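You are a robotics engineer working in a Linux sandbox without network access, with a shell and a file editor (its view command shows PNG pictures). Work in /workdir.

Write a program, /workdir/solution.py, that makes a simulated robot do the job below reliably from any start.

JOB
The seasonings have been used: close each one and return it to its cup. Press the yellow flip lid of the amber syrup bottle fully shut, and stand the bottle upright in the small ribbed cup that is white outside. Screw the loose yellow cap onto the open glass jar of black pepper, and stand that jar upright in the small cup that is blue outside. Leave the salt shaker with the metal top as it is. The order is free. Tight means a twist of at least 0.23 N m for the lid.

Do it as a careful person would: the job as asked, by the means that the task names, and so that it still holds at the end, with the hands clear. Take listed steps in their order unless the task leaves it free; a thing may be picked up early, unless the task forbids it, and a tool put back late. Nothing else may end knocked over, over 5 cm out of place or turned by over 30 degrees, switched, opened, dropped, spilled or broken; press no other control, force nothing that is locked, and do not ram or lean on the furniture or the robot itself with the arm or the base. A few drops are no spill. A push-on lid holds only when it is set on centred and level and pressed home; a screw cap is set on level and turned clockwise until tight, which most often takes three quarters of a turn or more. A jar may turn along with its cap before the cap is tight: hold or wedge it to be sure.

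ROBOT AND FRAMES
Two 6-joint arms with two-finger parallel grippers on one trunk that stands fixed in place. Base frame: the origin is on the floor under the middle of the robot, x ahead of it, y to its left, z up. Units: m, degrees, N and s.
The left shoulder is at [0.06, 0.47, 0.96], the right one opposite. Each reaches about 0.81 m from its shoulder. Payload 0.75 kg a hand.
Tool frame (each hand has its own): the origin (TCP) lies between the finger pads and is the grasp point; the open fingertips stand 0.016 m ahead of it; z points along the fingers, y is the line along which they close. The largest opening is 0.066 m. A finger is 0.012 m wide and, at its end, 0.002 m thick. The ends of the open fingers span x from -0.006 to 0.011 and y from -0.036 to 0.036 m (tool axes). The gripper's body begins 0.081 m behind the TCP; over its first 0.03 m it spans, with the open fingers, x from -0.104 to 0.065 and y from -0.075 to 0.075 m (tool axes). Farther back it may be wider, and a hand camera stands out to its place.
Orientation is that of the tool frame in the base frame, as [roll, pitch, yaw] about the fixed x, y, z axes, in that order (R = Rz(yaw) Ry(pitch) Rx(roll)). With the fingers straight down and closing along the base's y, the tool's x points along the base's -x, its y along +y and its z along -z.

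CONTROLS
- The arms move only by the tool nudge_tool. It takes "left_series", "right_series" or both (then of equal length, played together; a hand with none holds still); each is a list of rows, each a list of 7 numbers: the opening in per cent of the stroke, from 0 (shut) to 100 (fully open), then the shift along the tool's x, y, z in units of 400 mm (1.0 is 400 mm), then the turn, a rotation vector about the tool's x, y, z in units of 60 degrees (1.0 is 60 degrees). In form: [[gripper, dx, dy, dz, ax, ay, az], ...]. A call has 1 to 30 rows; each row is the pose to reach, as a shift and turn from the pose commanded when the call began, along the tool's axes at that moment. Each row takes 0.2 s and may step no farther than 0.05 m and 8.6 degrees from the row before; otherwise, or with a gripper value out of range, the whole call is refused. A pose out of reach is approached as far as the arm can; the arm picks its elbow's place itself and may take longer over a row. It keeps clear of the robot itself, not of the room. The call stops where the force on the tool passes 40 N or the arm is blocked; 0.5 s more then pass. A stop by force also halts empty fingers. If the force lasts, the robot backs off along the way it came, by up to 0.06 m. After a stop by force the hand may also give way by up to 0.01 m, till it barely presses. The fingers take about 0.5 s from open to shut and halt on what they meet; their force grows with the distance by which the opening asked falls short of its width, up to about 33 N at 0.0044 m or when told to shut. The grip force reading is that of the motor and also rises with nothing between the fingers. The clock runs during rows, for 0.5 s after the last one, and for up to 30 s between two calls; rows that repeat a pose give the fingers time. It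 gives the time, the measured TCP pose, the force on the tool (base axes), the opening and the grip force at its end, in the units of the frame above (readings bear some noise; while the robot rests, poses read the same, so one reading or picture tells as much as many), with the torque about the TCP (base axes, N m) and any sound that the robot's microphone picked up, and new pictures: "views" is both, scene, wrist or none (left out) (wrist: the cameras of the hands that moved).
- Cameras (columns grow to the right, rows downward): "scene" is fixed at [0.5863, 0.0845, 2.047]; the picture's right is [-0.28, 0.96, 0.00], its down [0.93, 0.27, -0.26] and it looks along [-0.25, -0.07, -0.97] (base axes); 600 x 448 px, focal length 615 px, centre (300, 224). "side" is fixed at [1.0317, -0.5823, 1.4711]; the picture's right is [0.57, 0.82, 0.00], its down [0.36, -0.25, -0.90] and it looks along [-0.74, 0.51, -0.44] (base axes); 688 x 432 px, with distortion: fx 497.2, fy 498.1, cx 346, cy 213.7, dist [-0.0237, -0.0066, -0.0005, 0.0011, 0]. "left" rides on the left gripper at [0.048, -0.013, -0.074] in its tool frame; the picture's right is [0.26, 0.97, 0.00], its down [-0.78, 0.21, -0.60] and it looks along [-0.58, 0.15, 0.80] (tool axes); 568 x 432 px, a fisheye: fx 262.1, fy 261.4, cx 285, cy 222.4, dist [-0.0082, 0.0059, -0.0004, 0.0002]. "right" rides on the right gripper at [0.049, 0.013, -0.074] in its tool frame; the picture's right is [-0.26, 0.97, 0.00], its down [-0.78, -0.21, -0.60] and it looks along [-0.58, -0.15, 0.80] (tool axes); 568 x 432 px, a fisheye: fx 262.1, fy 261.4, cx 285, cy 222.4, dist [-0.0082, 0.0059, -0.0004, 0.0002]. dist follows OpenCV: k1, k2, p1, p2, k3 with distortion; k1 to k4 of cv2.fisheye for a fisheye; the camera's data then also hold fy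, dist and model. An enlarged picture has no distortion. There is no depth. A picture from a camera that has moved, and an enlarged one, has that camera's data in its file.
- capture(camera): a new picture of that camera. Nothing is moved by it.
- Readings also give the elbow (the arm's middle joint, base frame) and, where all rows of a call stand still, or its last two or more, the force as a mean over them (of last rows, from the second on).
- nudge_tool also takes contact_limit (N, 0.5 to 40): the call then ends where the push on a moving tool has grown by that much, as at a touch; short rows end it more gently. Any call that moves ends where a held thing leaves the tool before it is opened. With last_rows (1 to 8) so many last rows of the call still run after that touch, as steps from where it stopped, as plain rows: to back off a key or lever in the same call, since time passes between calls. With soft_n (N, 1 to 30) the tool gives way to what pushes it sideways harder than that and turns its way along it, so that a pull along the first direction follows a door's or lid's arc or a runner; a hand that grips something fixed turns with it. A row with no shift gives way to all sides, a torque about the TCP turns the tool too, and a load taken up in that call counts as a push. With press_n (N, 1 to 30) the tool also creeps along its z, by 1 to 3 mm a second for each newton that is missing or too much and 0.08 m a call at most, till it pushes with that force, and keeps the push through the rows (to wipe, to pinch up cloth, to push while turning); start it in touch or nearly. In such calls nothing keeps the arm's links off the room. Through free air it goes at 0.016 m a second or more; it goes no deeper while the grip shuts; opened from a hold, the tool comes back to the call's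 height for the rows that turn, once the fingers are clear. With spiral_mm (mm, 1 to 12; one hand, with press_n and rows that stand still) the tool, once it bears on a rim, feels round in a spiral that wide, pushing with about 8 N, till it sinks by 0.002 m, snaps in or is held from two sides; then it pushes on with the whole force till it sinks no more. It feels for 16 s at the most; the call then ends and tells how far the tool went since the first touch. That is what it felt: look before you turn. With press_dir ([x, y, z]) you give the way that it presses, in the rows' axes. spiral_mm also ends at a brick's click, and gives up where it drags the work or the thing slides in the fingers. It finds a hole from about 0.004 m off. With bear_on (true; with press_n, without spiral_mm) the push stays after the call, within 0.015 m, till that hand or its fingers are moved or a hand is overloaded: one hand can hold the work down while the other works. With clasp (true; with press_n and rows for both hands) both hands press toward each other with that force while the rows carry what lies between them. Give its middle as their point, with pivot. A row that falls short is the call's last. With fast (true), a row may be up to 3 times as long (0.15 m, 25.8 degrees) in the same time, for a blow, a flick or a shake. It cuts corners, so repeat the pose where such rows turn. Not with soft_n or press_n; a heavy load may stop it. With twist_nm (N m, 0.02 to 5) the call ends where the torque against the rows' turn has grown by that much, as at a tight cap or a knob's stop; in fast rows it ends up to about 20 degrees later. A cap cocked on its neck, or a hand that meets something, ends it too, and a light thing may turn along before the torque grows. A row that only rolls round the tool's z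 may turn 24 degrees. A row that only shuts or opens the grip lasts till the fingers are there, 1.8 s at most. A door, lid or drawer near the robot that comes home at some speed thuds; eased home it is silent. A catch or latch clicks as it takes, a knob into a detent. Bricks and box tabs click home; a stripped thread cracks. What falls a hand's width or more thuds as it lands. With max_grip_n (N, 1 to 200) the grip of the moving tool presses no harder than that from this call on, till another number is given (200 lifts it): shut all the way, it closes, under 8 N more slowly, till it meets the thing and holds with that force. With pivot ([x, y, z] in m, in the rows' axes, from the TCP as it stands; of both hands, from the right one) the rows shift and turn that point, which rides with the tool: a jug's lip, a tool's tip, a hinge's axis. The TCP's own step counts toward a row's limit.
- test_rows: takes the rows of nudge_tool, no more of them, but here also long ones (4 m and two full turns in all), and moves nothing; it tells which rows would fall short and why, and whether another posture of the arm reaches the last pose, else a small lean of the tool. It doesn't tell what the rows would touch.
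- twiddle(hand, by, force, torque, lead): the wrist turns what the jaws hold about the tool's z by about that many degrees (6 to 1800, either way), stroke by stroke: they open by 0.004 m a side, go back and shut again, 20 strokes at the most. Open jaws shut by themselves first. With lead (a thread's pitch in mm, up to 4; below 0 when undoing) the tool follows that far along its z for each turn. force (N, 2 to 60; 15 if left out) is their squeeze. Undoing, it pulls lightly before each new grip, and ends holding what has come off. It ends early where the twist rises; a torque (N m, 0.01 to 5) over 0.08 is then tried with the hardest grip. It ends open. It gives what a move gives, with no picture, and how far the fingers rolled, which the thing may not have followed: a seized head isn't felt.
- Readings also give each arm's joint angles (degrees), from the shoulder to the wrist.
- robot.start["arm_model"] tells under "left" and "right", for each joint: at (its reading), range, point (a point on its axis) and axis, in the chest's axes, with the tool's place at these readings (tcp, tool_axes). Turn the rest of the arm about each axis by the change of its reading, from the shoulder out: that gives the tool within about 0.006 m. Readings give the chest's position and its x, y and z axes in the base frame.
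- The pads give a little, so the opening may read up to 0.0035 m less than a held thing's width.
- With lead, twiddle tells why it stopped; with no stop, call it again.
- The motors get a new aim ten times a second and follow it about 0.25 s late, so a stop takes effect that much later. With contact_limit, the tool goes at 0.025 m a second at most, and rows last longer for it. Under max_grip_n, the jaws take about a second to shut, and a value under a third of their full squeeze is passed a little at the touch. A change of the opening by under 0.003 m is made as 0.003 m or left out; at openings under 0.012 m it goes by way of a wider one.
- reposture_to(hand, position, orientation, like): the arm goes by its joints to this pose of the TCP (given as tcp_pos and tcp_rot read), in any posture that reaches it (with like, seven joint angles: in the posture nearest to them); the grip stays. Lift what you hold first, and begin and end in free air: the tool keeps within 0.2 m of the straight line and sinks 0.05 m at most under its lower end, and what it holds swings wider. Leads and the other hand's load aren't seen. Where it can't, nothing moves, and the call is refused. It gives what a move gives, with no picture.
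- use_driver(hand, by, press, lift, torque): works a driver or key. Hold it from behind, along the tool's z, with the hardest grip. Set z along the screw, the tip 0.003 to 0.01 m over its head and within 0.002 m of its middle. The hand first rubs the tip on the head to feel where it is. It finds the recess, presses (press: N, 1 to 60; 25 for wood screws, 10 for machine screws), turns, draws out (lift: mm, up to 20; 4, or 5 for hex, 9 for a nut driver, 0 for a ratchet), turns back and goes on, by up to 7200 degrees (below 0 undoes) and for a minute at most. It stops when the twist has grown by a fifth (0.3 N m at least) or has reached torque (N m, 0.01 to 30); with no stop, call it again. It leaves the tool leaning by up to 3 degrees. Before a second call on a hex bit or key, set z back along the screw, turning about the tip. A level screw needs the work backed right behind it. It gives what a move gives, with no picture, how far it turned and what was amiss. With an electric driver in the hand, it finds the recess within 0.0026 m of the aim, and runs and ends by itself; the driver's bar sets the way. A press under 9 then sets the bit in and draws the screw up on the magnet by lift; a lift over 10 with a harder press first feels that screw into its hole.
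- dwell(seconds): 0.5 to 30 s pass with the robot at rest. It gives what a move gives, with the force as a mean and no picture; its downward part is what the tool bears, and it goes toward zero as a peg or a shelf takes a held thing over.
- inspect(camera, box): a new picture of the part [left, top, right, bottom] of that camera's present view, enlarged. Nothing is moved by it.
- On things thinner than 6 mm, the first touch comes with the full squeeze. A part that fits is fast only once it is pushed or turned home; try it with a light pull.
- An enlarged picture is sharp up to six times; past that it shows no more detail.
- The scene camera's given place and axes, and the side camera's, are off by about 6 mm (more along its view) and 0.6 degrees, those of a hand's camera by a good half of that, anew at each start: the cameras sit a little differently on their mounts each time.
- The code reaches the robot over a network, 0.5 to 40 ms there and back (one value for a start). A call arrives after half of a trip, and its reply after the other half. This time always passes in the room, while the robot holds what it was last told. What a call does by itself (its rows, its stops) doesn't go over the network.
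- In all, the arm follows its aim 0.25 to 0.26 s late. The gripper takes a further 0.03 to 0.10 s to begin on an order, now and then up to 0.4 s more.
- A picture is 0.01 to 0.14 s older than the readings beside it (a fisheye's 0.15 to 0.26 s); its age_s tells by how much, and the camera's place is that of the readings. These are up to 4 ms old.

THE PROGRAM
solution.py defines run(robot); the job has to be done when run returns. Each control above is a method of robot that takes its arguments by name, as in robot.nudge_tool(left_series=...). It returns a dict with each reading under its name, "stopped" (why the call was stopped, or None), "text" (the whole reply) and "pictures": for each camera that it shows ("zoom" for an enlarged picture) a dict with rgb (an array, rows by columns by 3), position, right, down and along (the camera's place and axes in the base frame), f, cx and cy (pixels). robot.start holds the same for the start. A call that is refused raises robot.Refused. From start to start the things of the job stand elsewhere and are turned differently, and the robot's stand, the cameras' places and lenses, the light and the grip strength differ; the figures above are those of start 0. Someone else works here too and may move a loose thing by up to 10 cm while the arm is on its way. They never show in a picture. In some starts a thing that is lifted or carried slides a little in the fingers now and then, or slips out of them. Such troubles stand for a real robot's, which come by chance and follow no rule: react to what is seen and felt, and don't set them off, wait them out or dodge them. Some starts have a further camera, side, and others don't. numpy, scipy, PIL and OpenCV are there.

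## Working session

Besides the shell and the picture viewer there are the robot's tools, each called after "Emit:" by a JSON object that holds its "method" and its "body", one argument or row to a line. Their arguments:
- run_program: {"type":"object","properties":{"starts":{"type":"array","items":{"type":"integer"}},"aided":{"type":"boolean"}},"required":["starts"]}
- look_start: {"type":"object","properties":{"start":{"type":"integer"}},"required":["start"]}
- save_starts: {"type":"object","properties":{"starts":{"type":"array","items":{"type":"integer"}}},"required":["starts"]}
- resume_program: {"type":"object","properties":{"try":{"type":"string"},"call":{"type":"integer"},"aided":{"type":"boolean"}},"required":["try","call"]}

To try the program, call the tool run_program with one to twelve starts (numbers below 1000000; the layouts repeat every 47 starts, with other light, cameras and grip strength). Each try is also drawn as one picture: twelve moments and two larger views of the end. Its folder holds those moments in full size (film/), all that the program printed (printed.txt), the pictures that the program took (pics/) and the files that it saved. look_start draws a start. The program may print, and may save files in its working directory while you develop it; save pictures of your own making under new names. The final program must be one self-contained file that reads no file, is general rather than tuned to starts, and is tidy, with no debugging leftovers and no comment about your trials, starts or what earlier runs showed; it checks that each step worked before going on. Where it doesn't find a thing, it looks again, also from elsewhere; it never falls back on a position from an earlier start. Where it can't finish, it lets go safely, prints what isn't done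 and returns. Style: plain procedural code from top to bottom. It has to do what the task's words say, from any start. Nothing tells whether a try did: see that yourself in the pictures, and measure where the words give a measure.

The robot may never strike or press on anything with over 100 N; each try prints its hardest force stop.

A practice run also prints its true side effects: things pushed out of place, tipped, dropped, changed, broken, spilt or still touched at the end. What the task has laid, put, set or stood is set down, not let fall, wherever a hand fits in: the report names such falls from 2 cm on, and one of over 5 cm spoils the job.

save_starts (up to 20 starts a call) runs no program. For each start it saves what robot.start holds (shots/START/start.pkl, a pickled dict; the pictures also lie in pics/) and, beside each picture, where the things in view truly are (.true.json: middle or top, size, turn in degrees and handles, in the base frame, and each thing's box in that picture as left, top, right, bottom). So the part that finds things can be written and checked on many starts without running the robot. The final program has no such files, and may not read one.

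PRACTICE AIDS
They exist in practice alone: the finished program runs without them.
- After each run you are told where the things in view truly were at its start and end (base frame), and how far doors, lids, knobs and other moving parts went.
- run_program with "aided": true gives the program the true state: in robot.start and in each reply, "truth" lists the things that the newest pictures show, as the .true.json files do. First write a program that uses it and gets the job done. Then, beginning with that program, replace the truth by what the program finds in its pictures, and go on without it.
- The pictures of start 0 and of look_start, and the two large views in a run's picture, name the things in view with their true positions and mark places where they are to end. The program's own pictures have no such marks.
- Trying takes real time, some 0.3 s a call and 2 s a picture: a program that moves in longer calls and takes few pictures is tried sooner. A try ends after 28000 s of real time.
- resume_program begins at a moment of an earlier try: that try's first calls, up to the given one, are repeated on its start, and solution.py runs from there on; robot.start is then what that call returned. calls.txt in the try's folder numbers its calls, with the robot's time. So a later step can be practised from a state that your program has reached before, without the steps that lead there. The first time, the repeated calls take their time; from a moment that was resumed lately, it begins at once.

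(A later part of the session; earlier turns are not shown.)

```bash
cd /workdir; cat src/c_motion.py src/d_task.py src/e_lid.py
```

```text
# ---------------------------------------------------------------- keeping clear

# Each thing as upright cylinders (radius, top), and as balls (height, radius) when it is carried.
BULK = {'bottle': ((0.037, 0.115), (0.028, 0.14), (0.02, 0.178)), 'blue cup': ((0.045, 0.046),), 'white cup': ((0.045, 0.046),),
        'cap': ((0.02, 0.018),), 'jar': ((0.022, 0.1),), 'shaker': ((0.022, 0.09),)}


def cylinders(hand, spare):
    """The things that this hand does not carry, as rows of x, y, radius and top."""
    rows = [(0.0, 0.0, 0.04, 2.0)]
    for name in world['things']:
        if name not in spare and lineage(name)[-1] != hand:
            pose = pose_of(name)
            if name == 'lid':
                points = apply(pose, PARTS[name][0])
                rows.append((*points.mean(0)[:2], 0.02, points[:, 2].max() + 0.003))
                continue
            lying = np.sin(lean_of(name))
            for radius, top in BULK[name]:
                along = apply(pose, np.outer(np.linspace(top, 0, 1 + int(4.5 * lying)), UP))
                rows += [(x, y, radius, z + lying * radius) for x, y, z in along]
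    return np.array(rows)


def discs_of(name, pose):
    """A thing at this pose as level discs: rows of x, y, z and radius."""
    heights = [0] + [top for _, top in BULK[name]]
    return np.array([(*apply(pose, (0, 0, height)), radius) for (radius, _), height in zip(BULK[name], heights)])


def load_of(hand):
    """What a hand carries, as discs in its tool frame."""
    names = [name for name in world['things'] if name in BULK and lineage(name)[-1] == hand]
    return np.vstack([np.zeros((0, 4))] + [discs_of(name, inverse(pose_of(hand)) @ pose_of(name)) for name in names])


def surroundings(hand, spare=(), alone=False):
    """All that a moving hand has to keep clear of; alone, the other arm is taken to be out of the way."""
    other = OTHER[hand]
    centres, radii = arm_balls(other, true_joints(other), width_of(other))
    return {'cylinders': cylinders(hand, spare), 'other': (centres + (0, 0, 9 * alone), radii), 'load': load_of(hand),
            'opening': width_of(hand), 'elbow': 65 * DEG}


def clearance(hand, joints, around, low=False):
    """The least gap of an arm and its load to their surroundings; low, fingers and load may near the counter."""
    centres, radii = arm_balls(hand, joints, around['opening'])
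    x, y, radius, top = around['cylinders'].T
    beside = np.hypot(centres[:, :1] - x, centres[:, 1:2] - y) - radius
    floor = COUNTER + np.interp(centres[:, 0] + radii, (0.15, 0.22, 0.7, 0.74), (-0.08, 0, 0, 0.08))
    gaps = [np.min(np.hypot(np.maximum(beside, 0), np.maximum(centres[:, 2:] - top, 0)) - radii[:, None]),
            np.min((centres[:, 2] - radii - floor)[6 * low:])]
    if len(around['load']):
        discs, reach = apply(forward(hand, joints), around['load'][:, :3]), around['load'][:, 3]
        beside = np.hypot(discs[:, :1] - x, discs[:, 1:2] - y) - radius - reach[:, None]
        gaps += [np.maximum(beside, discs[:, 2:] - top).min(), discs[:, 2].min() - COUNTER + low]
        centres, radii = np.r_[centres, discs], np.r_[radii, reach]
    others, sizes = around['other']
    return min(*gaps, np.min(np.linalg.norm(centres[:, None] - others, axis=2) - radii[:, None] - sizes))


def strain(hand, poses, around):
    """How ill these poses suit an arm; infinite if it cannot take them.

    It counts if the arm is cramped, if its wrist is straight, and if it is stretched so far that the friction
    of its joints would read like a collision.
    """
    path = [np.zeros(6)]
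    for pose in poses:
        path.append(joints_for(hand, pose, path[-1], 3 * DEG))
        if path[-1] is None:
            return np.inf
    path = np.array(path[1:])
    gap = min(clearance(hand, joints, around, low=True) for joints in path)
    if gap < 0.004 or np.ptp(path[:, 3]) > 70 * DEG or abs(path[:, 3]).max() > 140 * DEG:
        return np.inf
    return (3 * ramp(gap, 0.03, 0.004) ** 2 + (max(around['elbow'] - path[:, 2].min(), 0) / (13 * DEG)) ** 2
            + 3 * ramp(abs(path[:, 4]).min(), 25 * DEG, 0) ** 2 + abs(path[:, 3]).max() / 3)


# ---------------------------------------------------------------- moving

# A joint at rest trails its aim by LAG, give or take BAND in the way that it last went.
PAD = np.array([0.003, 0, 0.007])
LAG = np.array([0, -0.9, 0.05, 0, -0.1, 0]) * DEG
BAND = np.array([0.1, 0.85, 0.38, 0.12, 0.13, 0.08]) * DEG
HOME = np.array([0, -20, 90, 0, 95, 0]) * DEG


class Trouble(Exception):
    """A step did not go as it should."""


def hand_pose(position, heading, tilt, roll=0):
    """A tool pose with the fingers tilted from straight down toward the heading."""
    return frame(position, turn(2, heading) @ turn(1, -tilt) @ np.diag([-1.0, 1, -1]) @ turn(2, roll))


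def bearing(hand, position):
    offset = position[:2] - shoulder(hand)[:2]
    return np.arctan2(offset[1], offset[0])


def foot(hand):
    return frame(shoulder(hand)) @ twist(world['x'][BLOCK[hand + ' foot']]) @ frame(-shoulder(hand))


def true_joints(hand):
    pose, joints, _ = arm_state(hand)
    exact = backward(hand, pose, joints)
    exact = exact if exact is not None and abs(exact - joints).max() < 1.5 * DEG else joints
    return exact + world['x'][BLOCK[hand + ' joints']]


def joints_for(hand, pose, near=np.zeros(6), margin=0):
    """The true joint angles for a true tool pose; None if the arm cannot get there."""
    joints = backward(hand, inverse(foot(hand)) @ pose, near)
    if joints is None:
        return None
    read = joints - world['x'][BLOCK[hand + ' joints']]
    return joints if np.all((LIMITS[0] + margin < read) & (read < LIMITS[1] - margin)) else None


def between(start, end, step):
    """Poses along the straight way from one pose to another."""
    spin = Rotation.from_matrix(start[:3, :3].T @ end[:3, :3]).as_rotvec()
    shift = end[:3, 3] - start[:3, 3]
    count = int(max(np.linalg.norm(shift), 0.12 * np.linalg.norm(spin)) / step + 1)
    return [shifted(start @ twist((0, 0, 0, *spin * k / count)), shift * k / count) for k in range(1, count + 1)]


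def call(control, **arguments):
    reply = getattr(world['robot'], control)(**arguments)
    world['reading'] = reply
    return reply


def nudge(hand, rows, **options):
    """Play rows of shifts and turns; a stop is a trouble unless the options ask for one."""
    series = [[float(world['grip'][hand]), *(row[:3] / 0.4).tolist(), *(row[3:] / (60 * DEG)).tolist()] for row in rows]
    reply = call('nudge_tool', **{hand + '_series': series}, **options)
    if reply['stopped'] or 'press_n' in options:
        world['slack'][hand] = -LAG
    if reply['stopped'] and not options:
        raise Trouble(f"the {hand} arm was stopped: {reply['stopped']}")
    return reply


def play(hand, path, rest=1, bearing_down=0):
    """Take the arm through these true joint angles, taking up the slack of each joint that turns round."""
    offsets, heard = world['x'][BLOCK[hand + ' joints']], ''
    while path:
        last = true_joints(hand) - offsets
        origin = previous = forward(hand, last + LAG + world['slack'][hand])
        rows, slack = [], BAND * (0, bearing_down, 0, 0, 0, 0)
        while path and len(rows) < 24:
            joints, path = path[0] - offsets, path[1:]
            moving = abs(joints - last) > 0.08 * DEG
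            slack = np.where(moving, np.sign(joints - last) * BAND, slack)
            last = np.where(moving, joints, last)
            aim = forward(hand, last + LAG + slack)
            step = untwist(inverse(previous) @ aim)
            count = int(max(np.linalg.norm(step.reshape(2, 3), axis=1) / (0.045, 8 * DEG))) + 1
            rows += [untwist(inverse(origin) @ previous @ twist(step * k / count)) for k in range(1, count + 1)]
            previous = aim
        heard += nudge(hand, rows + rows[-1:] * min(rest * (not path), 30 - len(rows)))['text']
        world['slack'][hand] = np.clip(slack + last + offsets - true_joints(hand), -BAND, BAND)
    return heard


def glide(hand, *poses, step=0.008, rest=1):
    """Move the tool in straight lines through these poses."""
    path, start = [true_joints(hand)], pose_of(hand)
    for end in poses:
        for pose in between(start, end, step):
            path.append(joints_for(hand, pose, path[-1], -2 * DEG))
            if path[-1] is None:
                raise Trouble(f'the {hand} arm does not reach')
        start = end
    return play(hand, path[1:], rest)


def settle(hand, pose, within, tries=8):
    """Creep to a pose, sparing the joints that stick most; tell whether the tool, or its load's foot, got this near."""
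    point = np.r_[load_of(hand)[:, :3], [PAD]][0]

    def miss(joints):
        tool = foot(hand) @ forward(hand, joints)
        shift, spin = apply(tool, point) - apply(pose, point), untwist(tool @ inverse(pose))[3:]
        return np.r_[shift * (1, 1, 0.5), spin * (0.045, 0.045, 0.02)]

    for _ in range(tries):
        joints = true_joints(hand)
        error = miss(joints)
        if np.linalg.norm(error) < within:
            break
        slopes = np.array([miss(joints + 1e-6 * axis) - error for axis in np.eye(6)]).T / 1e-6
        for free in ((1, 0, 0, 1, 1, 1), (1, 0, 1, 1, 1, 1)):
            step = -np.linalg.lstsq(np.r_[slopes * free, 0.004 * np.eye(6)], np.r_[error, np.zeros(6)], rcond=None)[0]
            if np.linalg.norm(error + slopes @ step) < 0.6 * within and abs(step).max() < 3 * DEG:
                play(hand, [joints + step], rest=2)
                break
        else:
            glide(hand, pose, rest=2)
    return np.linalg.norm(miss(true_joints(hand))) < within


def joint_steps(start, end, step):
    count = int(np.max(abs(end - start) * (0.6, 0.6, 0.5, 0.25, 0.25, 0.22)) / step + 1)
    return list(np.linspace(start, end, count + 1)[1:])


def route(hand, goal, gap):
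    """Joint angles along a clear way to the goal, on which a load stays upright and, if it can, low."""
    around, start = surroundings(hand), true_joints(hand)
    tightest = min(clearance(hand, start, around), clearance(hand, goal, around))
    gap = min(gap, tightest - 0.2 * abs(tightest))
    loaded, upright = len(around['load']) > 0, forward(hand, start)[2, :3]
    elbow = min(start[2], goal[2], 80 * DEG)
    chance = np.random.default_rng(0)
    for attempt in range(900):
        stops = [start]
        wide = min(0.03 + 0.001 * (attempt % 300), 0.25)
        for share in () if attempt == 0 else (0.5,) if attempt % 2 else (0.15, 0.85):
            pose = forward(hand, start + (goal - start) * share)
            shift = wide * chance.uniform((-1, -1, 0), (1, 1, attempt // 300 / 2 if loaded else 1))
            stops.append(joints_for(hand, foot(hand) @ shifted(pose, shift), start + (goal - start) * share, 3 * DEG))
        if any(stop is None or stop[2] < elbow for stop in stops):
            continue
        stops.append(goal)
        path = [joints for a, b in zip(stops, stops[1:]) for joints in joint_steps(a, b, 0.022)]
        if all(clearance(hand, joints, around) >= gap
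               and not (loaded and forward(hand, joints)[2, :3] @ upright < np.cos(12 * DEG)) for joints in path[::-1]):
            return path
    raise Trouble(f'no clear way for the {hand} arm')


def travel(hand, goal, gap=0.025):
    """Go to a pose, or to joint angles, by a clear way."""
    if goal.ndim == 2:
        goal = joints_for(hand, goal)
    if goal is None:
        raise Trouble(f'the {hand} arm does not reach')
    if abs(goal - true_joints(hand)).max() > 2.5 * DEG or goal is not HOME:
        play(hand, route(hand, goal, gap))


def press(hand, force, rows=6, roll=0, **options):
    """Let the tool sink straight down until it presses with this force, rolling it clockwise if asked."""
    rows = np.outer(np.arange(1, rows + 1) / rows, (0, 0, 0, 0, 0, roll))
    return nudge(hand, rows, press_n=force, press_dir=(-pose_of(hand)[2, :3]).tolist(), **options)


def set_grip(hand, width, rest=2, bearing_down=0):
    """Open or shut the fingers to this width while the arm stays put; give the width that they come to."""
    world['grip'][hand] = np.clip(100 * width / STROKE, 0, 100)
    play(hand, [true_joints(hand)], rest, bearing_down)
    return width_of(hand)


def limit_grip(hand, force):
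    nudge(hand, [np.zeros(6)], max_grip_n=force)


def shoot(camera):
    return make_view(camera, world['robot'].capture(camera=camera)['pictures'][camera])


def look(camera, view=None):
    """Update the filter with a new picture and give what it shows; what is not in its place is sought around it."""
    if camera in SIDE:
        loosen(camera + ' joints', np.full(6, 0.06 * DEG))
    view = observe(view or shoot(camera))
    for name in view['missed']:
        if name in BULK and not world['things'][name]['parent'] and detect([view], name, place_of(name)):
            view['found'][name] = 1
    return view['found']


# ---------------------------------------------------------------- finding the things

# Places above the counter to look from, for the left hand: the tool's position, its heading and its tilt.
LOOKOUTS = [((0.37, 0.36, 1.19), -10, 20), ((0.36, 0.21, 1.19), -50, 30), ((0.34, 0.13, 1.19), -22, 27)]
FURTHER_LOOKOUTS = [((0.36, 0.54, 1.19), 5, 20), ((0.47, 0.40, 1.19), -25, 28), ((0.46, 0.24, 1.19), -35, 36),
                    ((0.38, 0.07, 1.19), -45, 40)]


def forget(name):
    world['lost'] |= {name} & set(GRIPS)
    for rider in riders(name):
        del world['things'][rider]


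def identify(views):
    """Find the things in these pictures, first those with a telling colour; forget those that are gone."""
    for view in views:
        observe(view)
    close = [view for view in views if view['camera'] in SIDE]
    for name in BULK:
        if name in world['things'] and not world['things'][name]['parent'] and name not in world['done']:
            if sum(name in view['found'] for view in views) < sum(name in view['missed'] for view in views):
                forget(name)
    for name in ('bottle', 'cap', 'blue cup', 'white cup', 'jar', 'shaker'):
        if name not in world['things'] and not (name == 'cap' and 'cap on' in world['done']) and detect(close, name, fallen=name in world['lost']):
            for view in views:
                observe(view)


def look_from(lookouts):
    views = []
    for hand, side in SIDE.items():
        for position, heading, tilt in lookouts:
            travel(hand, hand_pose(np.multiply(position, (1, side, 1)), side * heading * DEG, tilt * DEG), 0.04)
            views.append(shoot(hand))
        travel(hand, HOME)
    return views


def look_on(hand, place):
    """Look at a place with a free hand, from as near as it can come; give what the picture shows."""
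    around, options = surroundings(hand), []
    around['other'] = around['other'][0], around['other'][1] + 0.04
    for distance in np.arange(0.15, 0.5, 0.05):
        for heading in bearing(hand, place) + np.array([-30, 0, 30]) * DEG:
            pose = hand_pose((*(place - distance * turn(2, heading)[:, 0])[:2], 1.18), heading, 20 * DEG)
            options.append((strain(hand, [pose], around) + 10 * distance, pose))
    travel(hand, *cheapest(options, f'the {hand} hand has nowhere to look from'))
    return look(hand)


def counter_edge(views):
    """How far ahead the counter surely begins: at the straight edge that the views show, else at the nearest thing."""
    nearest = min((place_of(name)[0] - BULK[name][0][0] for name in BULK if name in world['things']), default=0.5)
    ahead = np.arange(0.23, max(nearest, 0.23) + 0.01, 0.002)
    lines = np.stack(np.meshgrid(ahead, np.arange(-0.6, 0.6, 0.01), COUNTER, indexing='ij'), -1)[:, :, 0]
    total = weight = 0
    for view in views:
        points = apply(inverse(camera_pose(view, world['x'])), lines)
        places, distances = pixels(view, points), np.linalg.norm(points, axis=2)
        along = np.gradient(places, axis=1)
        layer = np.rint(np.arctan2(along[..., 0], -along[..., 1]) * 16 / np.pi).astype(int) % 16
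        seen = (sample(view['robot'], places) > distances) & (points[..., 2] > 0.3 * distances)
        scores = (sample(view['edges'], places, layer) * seen).sum(1) / np.maximum(seen.sum(1), 1)
        shown = ramp(seen.sum(1), 10, 30)
        total, weight = total + maximum_filter1d(scores, 5) * shown, weight + shown
    scores = total / np.maximum(weight, 1.5)
    return ahead[scores > 0.85 * scores.max()].max() if scores.max() > 0.4 else nearest


def survey():
    """Look the counter over with all cameras, and again from elsewhere if a thing is not found."""
    for hand in SIDE:
        travel(hand, HOME)
    scene = observe(shoot('scene'))
    for name in ('bottle', 'cap', 'blue cup'):
        if name not in world['things'] and not world['done']:
            detect([scene], name)
    views = [scene]
    for lookouts in (LOOKOUTS, FURTHER_LOOKOUTS):
        views += look_from(lookouts)
        identify(views)
        if all(name in world['things'] for name in BULK):
            break
    world['edge'] = counter_edge(views)


def confirm(camera, name, planned):
    """Make sure in a new picture that a thing is still about where the plan has it."""
    if not set(riders(name)) & set(look(camera)):
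        raise Trouble(f'the {name} is not where it was')
    if np.linalg.norm(place_of(name) - planned[:3, 3]) > 0.015:
        raise Trouble(f'the {name} has moved')


def least_cost(options):
    return min((option[0] for option in options), default=np.inf)


def cheapest(options, complaint):
    cost, *choice = min(options, key=lambda option: option[0], default=(np.inf,))
    if cost == np.inf:
        raise Trouble(complaint)
    return choice


# ---------------------------------------------------------------- the flip lid

def lid_opening():
    return -untwist(inverse(pose_of('bottle')) @ pose_of('lid'))[3]


def lid_stroke(rotation):
    """Poses in which the shut fingers push the lid down, and how far the fingertip has to stand off it."""
    edges = finger(1, 0, FINGER)
    edges = np.vstack([np.linspace(edges[i], edges[j], 24) for i, j in ((1, 9), (3, 11), (0, 4), (2, 6))])
    edges = np.r_[edges, edges * (1, -1, 1)] @ rotation.T
    tip = rotation @ (0.006, 0, 0.0168)
    poses, worst = [], 0
    for opening in np.linspace(lid_opening() + 12 * DEG, 0, 13):
        lid = pose_of('bottle') @ lid_pose(opening)
        position = apply(lid, (0, -0.027, 0.0095)) - tip
        x, y, z = apply(inverse(lid), edges + position).T
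        off = np.max(0.0095 - z[np.hypot(x, y + 0.0195) < 0.021])
        poses.append(frame(position + off * lid[:3, 2], rotation))
        worst = max(worst, off)
    return poses, worst


def plan_lid():
    """The hand and its rotation that suit best for shutting the lid."""
    options = []
    for hand in SIDE:
        around = dict(surroundings(hand, ('bottle', 'lid'), alone=True), opening=0)
        for tilt in range(10, 81, 10):
            for swing in range(-60, 61, 20):
                rotation = hand_pose(UP, bearing(hand, place_of('bottle')) + swing * DEG, tilt * DEG)[:3, :3]
                poses, off = lid_stroke(rotation)
                cost = strain(hand, [shifted(poses[0], 0.035 * UP), *poses[::4], shifted(poses[-1], -0.02 * UP)], around)
                options.append((cost + off / 0.01 + tilt / 60 + abs(swing) / 60, hand, rotation))
    return cheapest(options, 'neither hand reaches the lid')


def measure_lid(hand):
    """How far the lid stands open in a new picture."""
    del world['things']['lid']
    view, scores = observe(shoot(hand)), {}
    for opening in np.arange(0, 151, 10) * DEG:
        put_thing('lid', lid_pose(opening), spread(0.0002, (2, 0.1, 0.1)), 'bottle')
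        scores[opening] = search(view, 'lid', world['x'], world['P'])[0]
    put_thing('lid', lid_pose(max(scores, key=scores.get)), spread(0.0002, (4, 0.1, 0.1)), 'bottle')
    if 'lid' not in observe(view)['found']:
        raise Trouble('the bottle is not where it was')
    return lid_opening()


def shut_lid():
    need('bottle')
    hand, rotation = plan_lid()
    planned = pose_of('bottle')
    travel(hand, shifted(lid_stroke(rotation)[0][0], 0.035 * UP), 0.015)
    confirm(hand, 'bottle', planned)
    set_grip(hand, 0)
    settle(hand, shifted(lid_stroke(rotation)[0][0], 0.02 * UP), 0.003)
    confirm(hand, 'bottle', planned)
    poses = lid_stroke(rotation)[0]
    settle(hand, poses[0], 0.003)
    heard = glide(hand, *poses[1:], step=0.004)
    for force in (8, 14, 20):
        heard += press(hand, force, 8)['text']
        if 'click' in heard:
            break
    settle(hand, shifted(poses[-1], 0.025 * UP), 0.008)
    set_grip(hand, STROKE)
    loosen('bottle', spread((0.002, 0.002, 0), (0, 0, 2)))
    if measure_lid(hand) > (8 if 'click' in heard else 3) * DEG:
        raise Trouble('the lid has not shut')
    put_thing('lid', lid_pose(0), spread(0.0002, 0.1), 'bottle')
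```

```bash
cd /workdir; cat src/f_carry.py src/h_run.py
```

```text
# ---------------------------------------------------------------- picking and placing

# The height at which each thing is gripped, its width there, and how far the hand backs off to be clear of it.
GRIPS = {'bottle': (0.159, 0.039, 0.055), 'jar': (0.059, 0.042, 0.055), 'cap': (0.012, 0.038, 0.038)}
# How far each thing may hang askew between the pads (degrees).
ASKEW = {'bottle': 5, 'jar': 1, 'cap': 0.5}
# The squeeze under which a thing that is held by its top swings freely (N).
LIGHT_GRIP = {'bottle': 9, 'jar': 4}
# How high things are carried above the counter, and how high above its floor they come over a cup.
LOW, OVER = 0.02, 0.066
# A place that both hands reach well.
MIDDLE = np.array([0.42, 0, COUNTER])


def backed(pose, distance):
    return pose @ frame((0, 0, -distance))


def back_off(hand, name):
    set_grip(hand, STROKE)
    settle(hand, backed(pose_of(hand), GRIPS[name][2]), 0.008)


def grip_pose(name, place, heading, tilt):
    """The pose of a hand that grips a thing which stands at this place."""
    return hand_pose(place + GRIPS[name][0] * UP, heading, tilt) @ frame(-PAD * (name != 'cap', 1, 1))


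def room_for(hand, *names):
    """The surroundings of an empty, open hand that is to work on these things."""
    spare = [rider for name in names for rider in riders(name)]
    return dict(surroundings(hand, spare, alone=True), opening=STROKE, load=(), elbow=(85 if 'bottle' in names else 65) * DEG)


def stance(hand, name, place, tilt, height, around):
    """The cost and heading of the best way to grip a thing at a place, to lift it and to back off from it."""
    best = np.inf, 0
    for swing in sorted(np.arange(-90, 91, 15) * DEG, key=abs):
        if abs(swing) < best[0]:
            heading = bearing(hand, place) + swing
            pose = grip_pose(name, place, heading, tilt)
            best = min(best, (strain(hand, [pose, backed(pose, GRIPS[name][2]), shifted(pose, height * UP)], around) + abs(swing), heading))
    return best


def carrying(name, start, goal, height):
    """The ways of carrying a thing from place to place: their cost, the hand, its tilt and its heading at the pick."""
    options = []
    for hand in SIDE:
        around = room_for(hand, name)
        for tilt in np.arange(0, 51 if name == 'cap' else 91, 10) * DEG:
            cost, heading = stance(hand, name, start, tilt, LOW, around)
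            if cost < np.inf:
                cost += stance(hand, name, goal, tilt, height, around)[0] + abs(tilt - (name != 'cap') * 30 * DEG)
                options.append((cost, hand, tilt, heading))
    return options


def aim_at(name, heading, tilt):
    """The pose of a hand that grips a thing as it now stands or lies."""
    return grip_pose(name, apply(pose_of(name), GRIPS[name][0] * UP) - GRIPS[name][0] * UP, heading, tilt)


def reach_round(hand, name, heading, tilt):
    """Bring the open fingers round a thing, guided by the hand's camera."""
    planned = pose_of(name)
    travel(hand, backed(aim_at(name, heading, tilt), GRIPS[name][2]))
    for back, within in ((0.025, 0.004), (0, 0.002)):
        confirm(hand, name, planned)
        settle(hand, backed(aim_at(name, heading, tilt), back), within)
    confirm(hand, name, planned)


def fits(hand, name):
    return abs(width_of(hand) - GRIPS[name][1]) < 0.006


def clamp(hand, name):
    set_grip(hand, 0, rest=6, bearing_down=0.5)
    if not fits(hand, name):
        raise Trouble(f'the fingers did not get the {name}')


def grasp(hand, name, heading, tilt):
    """Grip a thing and note how it sits in the fingers: still on its floor, but squared up between the pads."""
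    reach_round(hand, name, heading, tilt)
    clamp(hand, name)
    standing = pose_of(name)
    put_thing(name, inverse(pose_of(hand)) @ standing, spread(0.002, 4), hand)
    ahead = unit(np.cross(pose_of(hand)[:3, 1], UP))
    constrain(lambda x: np.array([pose_of(name, x)[:3, 2] @ ahead, pose_of(name, x)[2, 3] - standing[2, 3]]), (0.2 * DEG, 0.0003))
    centre(hand, name)


def centre(hand, name):
    """Tell the filter that a held thing lies midway between the fingers and square to them."""
    def off_centre(x):
        held = inverse(pose_of(hand, x)) @ pose_of(name, x)
        return np.array([apply(held, GRIPS[name][0] * UP)[1], held[1, 2]])
    constrain(off_centre, (0.0003, ASKEW[name] * DEG))


def standing_pose(hand, name, place, heading):
    """The pose of a hand in which what it holds stands upright at a place."""
    held = inverse(pose_of(hand)) @ pose_of(name)
    up = held[:3, 2]
    left = unit((0, 1, 0) - up * up[1])
    rotation = turn(2, heading) @ np.array([np.cross(left, up), left, up])
    return frame(place - rotation @ held[:3, 3], rotation)


def measure_hold(hand, name):
    """Measure anew how a thing sits in the fingers, where it may have slid or swung; give what the camera shows."""
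    view = take_up(shoot(hand))
    x, covariance, best = world['x'], world['P'], (-1,)
    for doubt, handicap in ((spread(0.001, ASKEW[name] / 5), 0), (spread(0.005, ASKEW[name] / 5), 0.06), (spread(0.005, 5), 0.12)):
        world['x'], world['P'] = x, covariance.copy()
        loosen(name, doubt)
        centre(hand, name)
        score = search(view, name, world['x'], world['P'])[0] - handicap
        best = max(best, (score, world['x'], world['P']), key=lambda trial: trial[0])
    world['x'], world['P'] = best[1:]
    return look(hand, view)


def check_hold(hand, name):
    found = measure_hold(hand, name) if fits(hand, name) else {}
    if name not in found:
        raise Trouble(f'the {name} has slipped')
    return found


def lift(hand, name, level):
    settle(hand, shifted(pose_of(hand), (level - place_of(name)[2]) * UP), 0.003)


def pick(name, options):
    """Pick a thing up in the best of these ways; give the hand."""
    hand, tilt, heading = cheapest(options, f'neither hand can carry the {name}')
    travel(OTHER[hand], HOME)
    grasp(hand, name, heading, tilt)
    loosen(hand + ' joints', np.full(6, 0.15 * DEG))
    loosen(name, spread(0.0005, ASKEW[name] / 3))
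    lift(hand, name, place_of(name)[2] + LOW)
    check_hold(hand, name)
    return hand


def leaving(hand, name, place, height, *spare):
    """The cost and heading of the best way to stand a held thing at a place."""
    tilt = np.arcsin(np.clip(-pose_of(hand)[:3, 0] @ pose_of(name)[:3, 2], -1, 1))
    return stance(hand, name, place, tilt, height, room_for(hand, name, *spare))


def hover(hand, name, place, height, *spare):
    """Bring a held thing upright to this height above a place; give the hand's heading."""
    heading, = cheapest([leaving(hand, name, place, height, *spare)], f'the {name} cannot be brought to its place')
    travel(hand, standing_pose(hand, name, place + height * UP, heading), 0.02)
    return heading


def release(hand, name, floor):
    """Open the fingers and back off from a thing that stands at this height."""
    pose = pose_of(name)
    stand(name, frame((*pose[:2, 3], floor), turn(2, np.arctan2(pose[1, 0], pose[0, 0]))), 0.004)
    back_off(hand, name)


def lower(hand, name, place, heading):
    """Lower a held thing straight onto a place until something bears it; tell whether it got down."""
    glide(hand, standing_pose(hand, name, place + 0.005 * UP, heading), step=0.004)
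    for _ in range(4):
        height = place_of(name)[2]
        press(hand, 3)
        if height - place_of(name)[2] < 0.001:
            return abs(place_of(name)[2] - place[2]) < 0.008
    return False


def free_places(name, gap, near=MIDDLE):
    """Places on the counter where a thing would stand this far from all others, the nearest to a point first."""
    x, y, radius, _ = cylinders(None, riders(name)).T
    places = [np.array([ahead, aside, COUNTER]) for ahead in np.arange(world['edge'] + 0.04, 0.62, 0.02)
              for aside in np.arange(-0.44, 0.45, 0.02)]
    places.sort(key=lambda place: apart(place, near))
    return [place for place in places if np.min(np.hypot(x - place[0], y - place[1]) - radius) > BULK[name][0][0] + gap]


def set_down(hand, name, place):
    """Stand a held thing on the counter."""
    heading = hover(hand, name, place, LOW)
    measure_hold(hand, name)
    look('scene')
    if not any(np.linalg.norm(free - place) < 0.015 for free in free_places(name, 0.01)):
        raise Trouble(f'the place for the {name} is taken')
    settle(hand, standing_pose(hand, name, place + 0.015 * UP, heading), 0.004)
    if not lower(hand, name, place, heading):
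        raise Trouble(f'the {name} does not come to stand')
    release(hand, name, COUNTER)
    confirm(hand, name, pose_of(name))


def move_to(name, places):
    """Carry a thing to the first of these places that a hand can take it to; tell whether there is one."""
    for place in places:
        options = carrying(name, place_of(name), place, LOW)
        if least_cost(options) < np.inf:
            hand = pick(name, options)
            set_down(hand, name, place)
            travel(hand, HOME)
            return True
    return False


def approach(hand, name, goal):
    """Carry a held thing low over the counter, where it cannot fall far, and raise it only next to its goal."""
    for place in free_places(name, 0.02, goal + 0.03 * unit((place_of(name) - goal) * (1, 1, 0)))[:30]:
        if leaving(hand, name, place, goal[2] - COUNTER)[0] < 3:
            hover(hand, name, place, LOW)
            check_hold(hand, name)
            look('scene')
            return lift(hand, name, goal[2])


def floor_of(cup):
    return place_of(cup) + CUP_FLOOR * UP


def in_cup(name):
    return CUP_OF[name] in world['things'] and apart(place_of(name), place_of(CUP_OF[name])) < 0.03


def raising(name, top, place, heading, tilt):
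    """The arc on which a hand raises the top of a fallen thing until the thing hangs just above a place."""
    start = aim_at(top, heading, tilt)
    height = (inverse(pose_of(name)) @ pose_of(top))[2, 3] + 0.008
    way = grip_pose(top, place + height * UP, heading, tilt)[:3, 3] - start[:3, 3]
    return [shifted(start, way * (1 - np.cos(angle), 1 - np.cos(angle), np.sin(angle))) for angle in np.linspace(0, 90 * DEG, 7)]


def stand_up(name):
    """Stand a fallen thing up: held lightly by its top, it swings upright between the pads."""
    top = 'cap' if name == 'jar' and 'cap on' in world['done'] else name
    heel = apply(pose_of(name), heel_of(name))
    places = [floor_of(CUP_OF[name])] if heel[2] > COUNTER + CUP_FLOOR / 2 else free_places(name, 0.025, heel)[:80:2]
    along, options = np.arctan2(pose_of(name)[1, 2], pose_of(name)[0, 2]), []
    for hand in SIDE:
        around = dict(room_for(hand, name), elbow=60 * DEG)
        for heading in (along, along + np.pi):
            for tilt in np.arange(0, 41, 10) * DEG:
                start = backed(aim_at(top, heading, tilt), GRIPS[top][2])
                for place in places if strain(hand, [start], around) < np.inf else ():
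                    cost = strain(hand, [start, *raising(name, top, place, heading, tilt)[::3]], around)
                    options.append((cost + 25 * apart(place, heel), hand, heading, tilt, place))
    hand, heading, tilt, place = cheapest(options, f'neither hand can stand the {name} up')
    reach_round(hand, top, heading, tilt)
    arc = raising(name, top, place, heading, tilt)
    try:
        limit_grip(hand, LIGHT_GRIP[name])
        clamp(hand, top)
        glide(hand, *arc[1:], step=0.005, rest=4)
        press(hand, 3, 8)
    finally:
        limit_grip(hand, 200)
    below = apply(pose_of(hand), PAD) * (1, 1, 0) + place * UP
    stand(name, frame(below, turn(2, along + np.pi / 2)))
    back_off(hand, top)
    confirm(hand, name, pose_of(name))
    travel(hand, HOME)


def need(*names):
    """Make sure that these things are known and upright."""
    look('scene')
    for name in names:
        if name not in world['things']:
            raise Trouble(f'the {name} cannot be found')
        if name in LIGHT_GRIP and lean_of(name) > 10 * DEG:
            stand_up(name)


def lower_into_cup(hand, name, cup):
    """Centre a held thing over its cup and lower it; tell whether it got down."""
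    planned, watching = place_of(cup), False
    heading = hover(hand, name, floor_of(cup), OVER)
    for _ in range(3):
        seen = {**check_hold(hand, name), **look('scene')}
        if cup not in seen:
            seen, watching = look(OTHER[hand]) if watching else look_on(OTHER[hand], planned), True
        if cup not in seen:
            raise Trouble(f'the {cup} is not where it was')
        if apart(place_of(cup), planned) > 0.015:
            return False
        if place_of(name)[2] < floor_of(cup)[2] + 0.058 and apart(place_of(name), place_of(cup)) < 0.002:
            break
        settle(hand, standing_pose(hand, name, floor_of(cup) + 0.052 * UP, heading), 0.0015)
    if lower(hand, name, floor_of(cup), heading):
        return True
    lift(hand, name, floor_of(cup)[2] + OVER)
    loosen(cup, spread((0.005, 0.005, 0), 0))
    return False


def stow(name):
    """Stand a thing in its cup, by way of the middle of the counter if neither hand reaches both well."""
    cup = CUP_OF[name]
    need(name, cup)
    if in_cup(name):
        return
    direct = least_cost(carrying(name, place_of(name), floor_of(cup), OVER))
    move_to(name, (place for place in free_places(name, 0.04)[:12 * (direct > 3)]
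                   if least_cost(carrying(name, place_of(name), place, LOW))
                   + least_cost(carrying(name, place, floor_of(cup), OVER)) + 1.5 < direct))
    hand = pick(name, carrying(name, place_of(name), floor_of(cup), OVER))
    approach(hand, name, floor_of(cup) + OVER * UP)
    if not any(lower_into_cup(hand, name, cup) for _ in range(4)):
        raise Trouble(f'the {name} does not go into its cup')
    release(hand, name, floor_of(cup)[2])
    confirm(hand, name, pose_of(name))
    for each in (hand, OTHER[hand]):
        travel(each, HOME)
    look('scene')
    if not in_cup(name):
        raise Trouble(f'the {name} is not in its cup')


# ---------------------------------------------------------------- the job

def park(hand, name):
    """Stand what a hand still holds where it is, or else at the nearest free place."""
    if place_of(name)[2] < COUNTER + CUP_FLOOR + 0.004:
        return release(hand, name, COUNTER)
    for place in free_places(name, 0.04, place_of(name))[:60]:
        if leaving(hand, name, place, LOW)[0] < 3:
            return set_down(hand, name, place)
    raise Trouble(f'there is no place to put the {name}')


def free_hands():
    """Put down whatever is held, and withdraw both arms."""
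    for hand in SIDE:
        for name in [name for name, thing in world['things'].items() if thing['parent'] == hand]:
            if fits(hand, name):
                park(hand, name)
            else:
                forget(name)
        set_grip(hand, STROKE)
        if clearance(hand, true_joints(hand), surroundings(hand)) < 0.01:
            back_off(hand, 'cap')
        travel(hand, HOME)


# Each step with its name, what it does and what it has to follow.
STEPS = [('lid', shut_lid, None),
         ('bottle', lambda: stow('bottle'), 'lid'),
         ('cap on', put_cap_on, None),
         ('cap', screw_cap, 'cap on'),
         ('jar', lambda: stow('jar'), 'cap')]
UNDONE = {'lid': "the bottle's lid is not shut", 'bottle': 'the bottle is not in the white cup',
          'cap': "the jar's cap is not tight", 'jar': 'the jar is not in the blue cup'}


def run(robot):
    begin(robot)
    failures, ready = {name: 0 for name, _, _ in STEPS}, False
    while True:
        open_steps = [(name, step) for name, step, after in STEPS
                      if name not in world['done'] and failures[name] < 4 and (after is None or after in world['done'])]
        if not open_steps:
            break
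        name, step = open_steps[0]
        try:
            if not ready:
                free_hands()
                survey()
                ready = True
            step()
            world['done'].add(name)
        except (Trouble, robot.Refused) as trouble:
            print(f'Starting afresh: {trouble}')
            failures[name] += 1
            ready = False
    try:
        free_hands()
    except (Trouble, robot.Refused) as trouble:
        print(f'Cannot withdraw: {trouble}')
    for name, complaint in UNDONE.items():
        if name not in world['done']:
            print(f'Not done: {complaint}')
```

```bash
cd /workdir; cat src/g_cap.py; cat dev/harness.py; cat dev/brief.py; cat dev/ed.py; ls dev runs runs/030_start15
```

```text
# ---------------------------------------------------------------- the screw cap

# One hand holds the jar from the side while the other turns the cap from above, a stroke at a time.
HOLD_TILT, SWEEP = 80 * DEG, 120 * DEG
SNUG, TIGHT = 0.2, 0.42


def holding(hand, place):
    """The cost and heading of the best way to hold the jar at a place."""
    return stance(hand, 'jar', place, HOLD_TILT, 0, room_for(hand, 'jar', 'cap'))


def turning(hand, place, held_from):
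    """The cost and first heading of the best stroke on which the hand's camera stays off the holding hand."""
    around, options = room_for(hand, 'jar', 'cap'), []
    for heading in held_from + np.arange(-10, 131, 20) * DEG:
        poses = [grip_pose('cap', place + SEAT * UP, heading - back, 0) for back in np.linspace(0, SWEEP, 5)]
        cost = strain(hand, [backed(poses[0], GRIPS['cap'][2])] + poses, around)
        options.append((cost + abs(wrap(heading - SWEEP / 2 - bearing(hand, place))) / 2, heading))
    return min(options)


def capping(hand, place):
    """The ways for a hand to carry the cap to the top of the jar, if that stood at this place."""
    options = []
    for tilt in np.arange(0, 41, 10) * DEG:
        cost, heading = stance(hand, 'cap', place_of('cap'), tilt, LOW, room_for(hand, 'cap'))
        if cost < np.inf:
            cost += stance(hand, 'cap', place + SEAT * UP, tilt, 0.045, room_for(hand, 'cap', 'jar'))[0]
            options.append((cost + 3 * tilt, hand, tilt, heading))
    return options


def work_cost(hand, place):
    """How ill a place for the jar suits, if this hand is to turn the cap."""
    if apart(place, shoulder(hand)) > 0.56:
        return np.inf
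    cost, held_from = holding(OTHER[hand], place)
    if cost < np.inf:
        cost += turning(hand, place, held_from)[0]
    if cost < np.inf and 'cap on' not in world['done']:
        cost += min(least_cost(capping(hand, place)), 5)
    return cost


def place_jar():
    """See to it that the jar stands where both hands can work on it; give the hand that is to turn the cap."""
    need('jar', 'cap')
    staying = min(work_cost(hand, place_of('jar')) for hand in SIDE)
    places = free_places('jar', 0.035)
    costs = [min(work_cost(hand, place) for hand in SIDE) if abs(place[1]) < 0.3 else np.inf for place in places]
    move_to('jar', [places[index] for index in np.argsort(costs)[:8] if costs[index] + 1.5 < staying])
    return cheapest([(work_cost(hand, place_of('jar')), hand) for hand in SIDE], 'there is no room to cap the jar')[0]


def hold_jar(hand):
    if world['things']['jar']['parent'] != hand:
        heading, = cheapest([holding(hand, place_of('jar'))], f'the {hand} hand cannot hold the jar')
        grasp(hand, 'jar', heading, HOLD_TILT)


def cap_on_jar():
    """Where the cap is as seen from the jar's foot."""
    return (inverse(pose_of('jar')) @ pose_of('cap'))[:3, 3]


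def put_cap_on():
    hand = place_jar()
    holder = OTHER[hand]
    if least_cost(capping(hand, place_of('jar'))) == np.inf:
        handy = place_of('jar') + (0.03, 0.1 * SIDE[hand], 0)
        move_to('cap', free_places('cap', 0.045, handy)[:20])
    pick('cap', capping(hand, place_of('jar')))
    approach(hand, 'cap', place_of('jar') + (SEAT + 0.045) * UP)
    heading = hover(hand, 'cap', place_of('jar') + SEAT * UP, 0.045, 'jar')
    check_hold(hand, 'cap')
    hold_jar(holder)
    for _ in range(3):
        for height, within in ((0.02, 0.004), (0.01, 0.002), (0.005, 0.001)):
            settle(hand, standing_pose(hand, 'cap', apply(pose_of('jar'), (RIM + height) * UP), heading), within)
            check_hold(hand, 'cap')
            look(holder)
        glide(hand, standing_pose(hand, 'cap', apply(pose_of('jar'), (RIM - 0.004) * UP), heading), step=0.002)
        press(hand, 3)
        for options in ({}, {'spiral_mm': 3}):
            if cap_on_jar()[2] > SEAT + 0.003:
                press(hand, 4, **options)
        check_hold(hand, 'cap')
        look(holder)
        if cap_on_jar()[2] < SEAT + 0.005 and np.linalg.norm(cap_on_jar()[:2]) < 0.005:
            put_thing('cap', frame(SEAT * UP), spread((0.0005, 0.0005, 0.002), 1), 'jar')
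            back_off(hand, 'cap')
            confirm(holder, 'cap', pose_of('cap'))
            return
    raise Trouble('the cap does not go onto the jar')


def tighten(hand):
    """Wind the gripped cap on by small steps; tell whether the twist got well past tight."""
    for _ in range(20):
        twist_now = nudge(hand, [np.array([0, 0, 0, 0, 0, 2.5 * DEG])] * 3)[hand + '_moment'][2]
        if twist_now > TIGHT:
            return True
    return False


def screw_cap():
    """Turn the cap clockwise, stroke by stroke, until it is snug, and then tighten it."""
    holder = world['things']['jar']['parent'] or OTHER[place_jar()]
    hand = OTHER[holder]
    hold_jar(holder)
    held_from = np.arctan2(pose_of(holder)[1, 2], pose_of(holder)[0, 2])
    heading, = cheapest([turning(hand, place_of('jar'), held_from)], f'the {hand} hand cannot turn the cap')
    reach_round(hand, 'cap', heading, 0)
    wound, snug, tight = true_joints(hand)[5], False, False
    for _ in range(12):
        clamp(hand, 'cap')
        tight = snug and tighten(hand)
        if tight:
            break
        if not snug:
            reply = press(hand, 3, 20, SWEEP, twist_nm=SNUG)
        snug = not snug and ('torque' in (reply['stopped'] or '') or reply[hand + '_moment'][2] > SNUG)
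        set_grip(hand, 0.054)
        joints = true_joints(hand)
        play(hand, joint_steps(joints, np.r_[joints[:5], wound], 0.03))
        confirm(hand, 'cap', pose_of('cap'))
        settle(hand, grip_pose('cap', place_of('cap'), heading, 0), 0.002)
    back_off(hand, 'cap')
    loosen('cap', spread((0, 0, 0.002), 2))
    confirm(holder, 'cap', pose_of('cap'))
    if not tight:
        raise Trouble('the cap does not get tight')
    travel(hand, HOME)
    release(holder, 'jar', COUNTER)
    confirm(holder, 'jar', pose_of('jar'))
    travel(holder, HOME)
"""Development wrapper: logs calls, draws overlays, keeps checkpoints."""
import sys,pickle,time,traceback,os,copy
sys.path.insert(0,'/workdir/dev')
import numpy as np,cv2
import sol
from sol import *
from off import draw,true_poses,NAMES
np.set_printoptions(precision=1,suppress=True,linewidth=220)
H={'n':0,'T':{},'log':[],'f':None,'pic':0}
def say(*a):
    print('[%d]'%H['n'],*a,file=H['f'],flush=True)
def fmt(v,k=1,p=1): return '('+' '.join('%.*f'%(p,a*k) for a in v)+')'
class Spy:
    def __init__(s,r): s._r=r; s.start=r.start; s.Refused=r.Refused
    def __getattr__(s,k):
        f=getattr(s._r,k)
        def g(**a):
            r=f(**a); H['n']+=1
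            if 'truth' in r: H['truth']=r['truth']; true_poses(r['truth'],H['T'])
            H['log'].append((k,a,{x:y for x,y in r.items() if x not in('truth',)}))
            if 'left_tcp_pos' in r:
                sol.world['reading']=r
                h=a.get('hand') or ('left' if 'left_series' in a else 'right')
                o=' '.join(f'{x}={y}' for x,y in a.items() if 'series' not in x and x not in('hand','press_dir'))
                P=sol.pose_of(h); head=r['text'].split('\n'); extra=[l for l in head if not l.startswith(('left','right','chest','time','taken'))]
                say(k[:5],h[0],len(a.get(h+'_series',[])),o or '',fmt(P[:3,3],1000),'F',fmt(r[h+'_ft_force'],1,0),'Mz',r[h+'_moment'][2],'j6 %d'%r[h+'_joint angles'][-1],'w%.1f'%(1000*r[h+'_gripper_width']),' | '.join(e for e in extra if not e.startswith('stopped:')).replace('the commanded pose is now the measured one','')[:300])
            return r
        return g
def errors(names=None):
    out=''
    for n in names or sol.world['things']:
        if n in H['T'] and not sol.world['things'][n]['parent']:
            e=(sol.place_of(n)-H['T'][n][:3,3])*1000; out+=' %s%s'%(n[:2],fmt(e[:2]))
    return out
MID={'bottle':0.083,'jar':0.05,'cap':0.009}
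def held_errors():
    if 'truth' not in H: return ''
    W=sol.world['things']; L=H['truth']['things'] if isinstance(H['truth'],dict) else H['truth']
    off=[(sol.place_of(n)-H['T'][n][:3,3])[:2] for n in W if n in H['T'] and not W[n]['parent']]
    off=np.r_[np.median(off,0),0] if off else np.zeros(3); out=''
    for t in L:
        n=NAMES.get(t['name'])
        if n in MID and n in W and 'centre' in t and (W[n]['parent'] or t.get('tilt',0)>1):
            P=sol.pose_of(n); out+=' HELD %s%s tilt %.0f/%d'%(n,fmt(apply(P,MID[n]*UP)-t['centre']-off,1000,0),np.arccos(min(1,P[2,2]))/DEG,t.get('tilt',0))
    return out
_observe=sol.observe; _detect=sol.detect; _make=sol.make_view
def make_view(c,p):
    v=_make(c,p); v['n']=H['n']; return v
def observe(v):
    t=time.time(); _observe(v)
    say('LOOK',v['n'],v['camera'],' '.join(v['notes']).replace(' cup','').replace('0.','.'),'| err',errors(),held_errors())
    cv2.imwrite(H.get('dir','.')+'/o_%03d_%s.jpg'%(v['n'],v['camera']),draw(v,v['found']))
    return v
def detect(views,name,*a,**k):
    views[-1]['notes']=[]; t=time.time(); r=_detect(views,name,*a,**k)
    say('DETECT',name,r,' '.join(views[-1]['notes']),errors([name]) if r else '','%.1fs'%(time.time()-t)); return r
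sol.observe=observe; sol.detect=detect; sol.make_view=make_view
def checkpoint(tag):
    pickle.dump((H['n'],{k:v for k,v in sol.world.items() if k!='robot'},H['T']),open('cp_%s.pkl'%tag,'wb')); say('CHECKPOINT',tag)
def restore(robot,path):
    H['n'],w,H['T']=pickle.load(open(path,'rb')); sol.world.update({'lost':set(),**w},robot=robot,reading=robot.start)
def go(robot,f):
    H['f']=open('log.txt','w'); spy=Spy(robot); H['log'].append(('start',{},robot.start))
    if 'truth' in robot.start: true_poses(robot.start['truth'],H['T'])
    sol.print=lambda *a:(print(*a),say('PRINT',*a))
    try: f(spy)
    except Exception: traceback.print_exc(limit=-3,file=sys.stdout); say(traceback.format_exc())
    pickle.dump((H['log'],H['T']),open('log.pkl','wb')); H['f'].close()
def offline(run,tag):
    """Load a checkpoint with the reading that went with it."""
    import types
    L,T=pickle.load(open(f'/workdir/runs/{run}/log.pkl','rb'))
    H['f']=sys.stdout; H['n'],w,H['T']=pickle.load(open(f'/workdir/runs/{run}/cp_{tag}.pkl','rb'))
    sol.world.update(w); return L

def tru(name):
    L=H['truth']['things'] if isinstance(H['truth'],dict) else H['truth']
    t=[t for t in L if NAMES.get(t['name'])==name and 'centre' in t]
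    return (fmt(t[0]['centre'],1000,0)+' yaw %d tilt %d'%(t[0].get('yaw',0),t[0].get('tilt',0))) if t else '-'
def rep(*names):
    for n in names:
        P=sol.pose_of(n); say('  EST',n,fmt(apply(P,(0,0,{'bottle':0.083,'jar':0.05,'cap':0.009}.get(n,0.023))),1000),'up',fmt(P[:2,2],1/DEG),'TRUE',tru(n))

def traced(module,name):
    f=getattr(module,name)
    def g(*a,**k):
        say('>>',name,*[x if isinstance(x,str) else '%.0f'%(x/DEG) for x in a if isinstance(x,(str,float))]); r=f(*a,**k)
        if name in('measure_lid',): say('   =',r/DEG)
        return r
    setattr(module,name,g)
for _n in ('survey','free_hands','grasp','hover','lower','release','set_down','measure_lid','park','reach_round','move_to','stand_up','look_on'): traced(sol,_n)
def _step(name,f):
    def g():
        say('STEP',name); checkpoint('%s_%d'%(name.replace(' ',''),H['n'])); f()
    return g
sol.STEPS[:]=[(n,_step(n,f),a) for n,f,a in sol.STEPS]
import sys,re,glob
# brief view of logs: steps, troubles, sounds, stops
for d in sys.argv[1:]:
    print('==',d.split('/')[-1]); last=''
    out=[]
    for l in open(d+'/log.txt'):
        l=l.rstrip()
        if re.search(r'STEP|PRINT|heard|stopped|Error|File "|>> (grasp|park|move_to)|   =',l):
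            out.append(re.sub(r' +',' ',re.sub(r'F \(.*?\) ','',l))[:170].replace('stopped in row','stop').replace('the torque grew by the amount asked','torque').replace('>> ','').replace('STEP ','#'))
    print(' ; '.join(out))
def sub(p,*pairs):
    p='/workdir/src/'+p; s=open(p).read()
    for a,b in pairs:
        if isinstance(a,tuple):
            i=s.index(a[0]); a=s[i:s.index(a[1],i+1) if a[1] else None]
        assert a in s,(p,a); s=s.replace(a,b)
    open(p,'w').write(s)
dev:
__pycache__
a.png
b.png
brief.py
build.sh
ed.py
exp.py
expo.py
f_37_left.png
f_37_right.png
f_t0_left.png
f_t0_right.png
f_t5_left.png
f_t5_right.png
fing.py
fit0.py
fv.py
harness.py
hy.py
kin0.py
layouts.pkl
lib0.py
lib1.py
m_scene0.png
m_scene1.png
m_side0.png
m_side1.png
mo.py
mock.py
mont.py
o.txt
off.py
ov.py
poses.pkl
q1.py
q2.py
q3.py
q4.py
q5.py
q6.py
q7.py
q8.py
rect.py
rep.py
rows41.pkl
sol.py
summ.py
t1.py
t10.py
t11.py
t12.py
t13.py
t2.py
t3.py
t4.py
t5.py
t6.py
t7.py
t8.py
t9.py

runs:
004_start0
005_start0
006_start0
006_start37
006_start5
007_start0
007_start24
007_start47
007_start6
008_start0
008_start12
008_start16
008_start3
008_start31
008_start6
009_start0
009_start31
010_start0
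011_start1
012_start0
013_start0
014_start0
015_start0
016_start0
017_start0
018_start0
019_start0
020_start0
021_start0
022_start0
022_start31
022_start40
023_start0
023_start15
023_start31
023_start41
024_start41
025_start41
026_start41
027_start41
028_start41
029_start12
029_start15
029_start23
029_start30
029_start4
029_start40
029_start41
029_start6
030_start15

runs/030_start15:
calls.txt
cp_lying_192.pkl
film
film.png
log.pkl
log.txt
o_176_scene.jpg
o_178_left.jpg
o_180_left.jpg
o_182_left.jpg
o_186_right.jpg
o_188_right.jpg
o_190_right.jpg
o_193_scene.jpg
o_196_right.jpg
pics
printed.txt
solution.py
```

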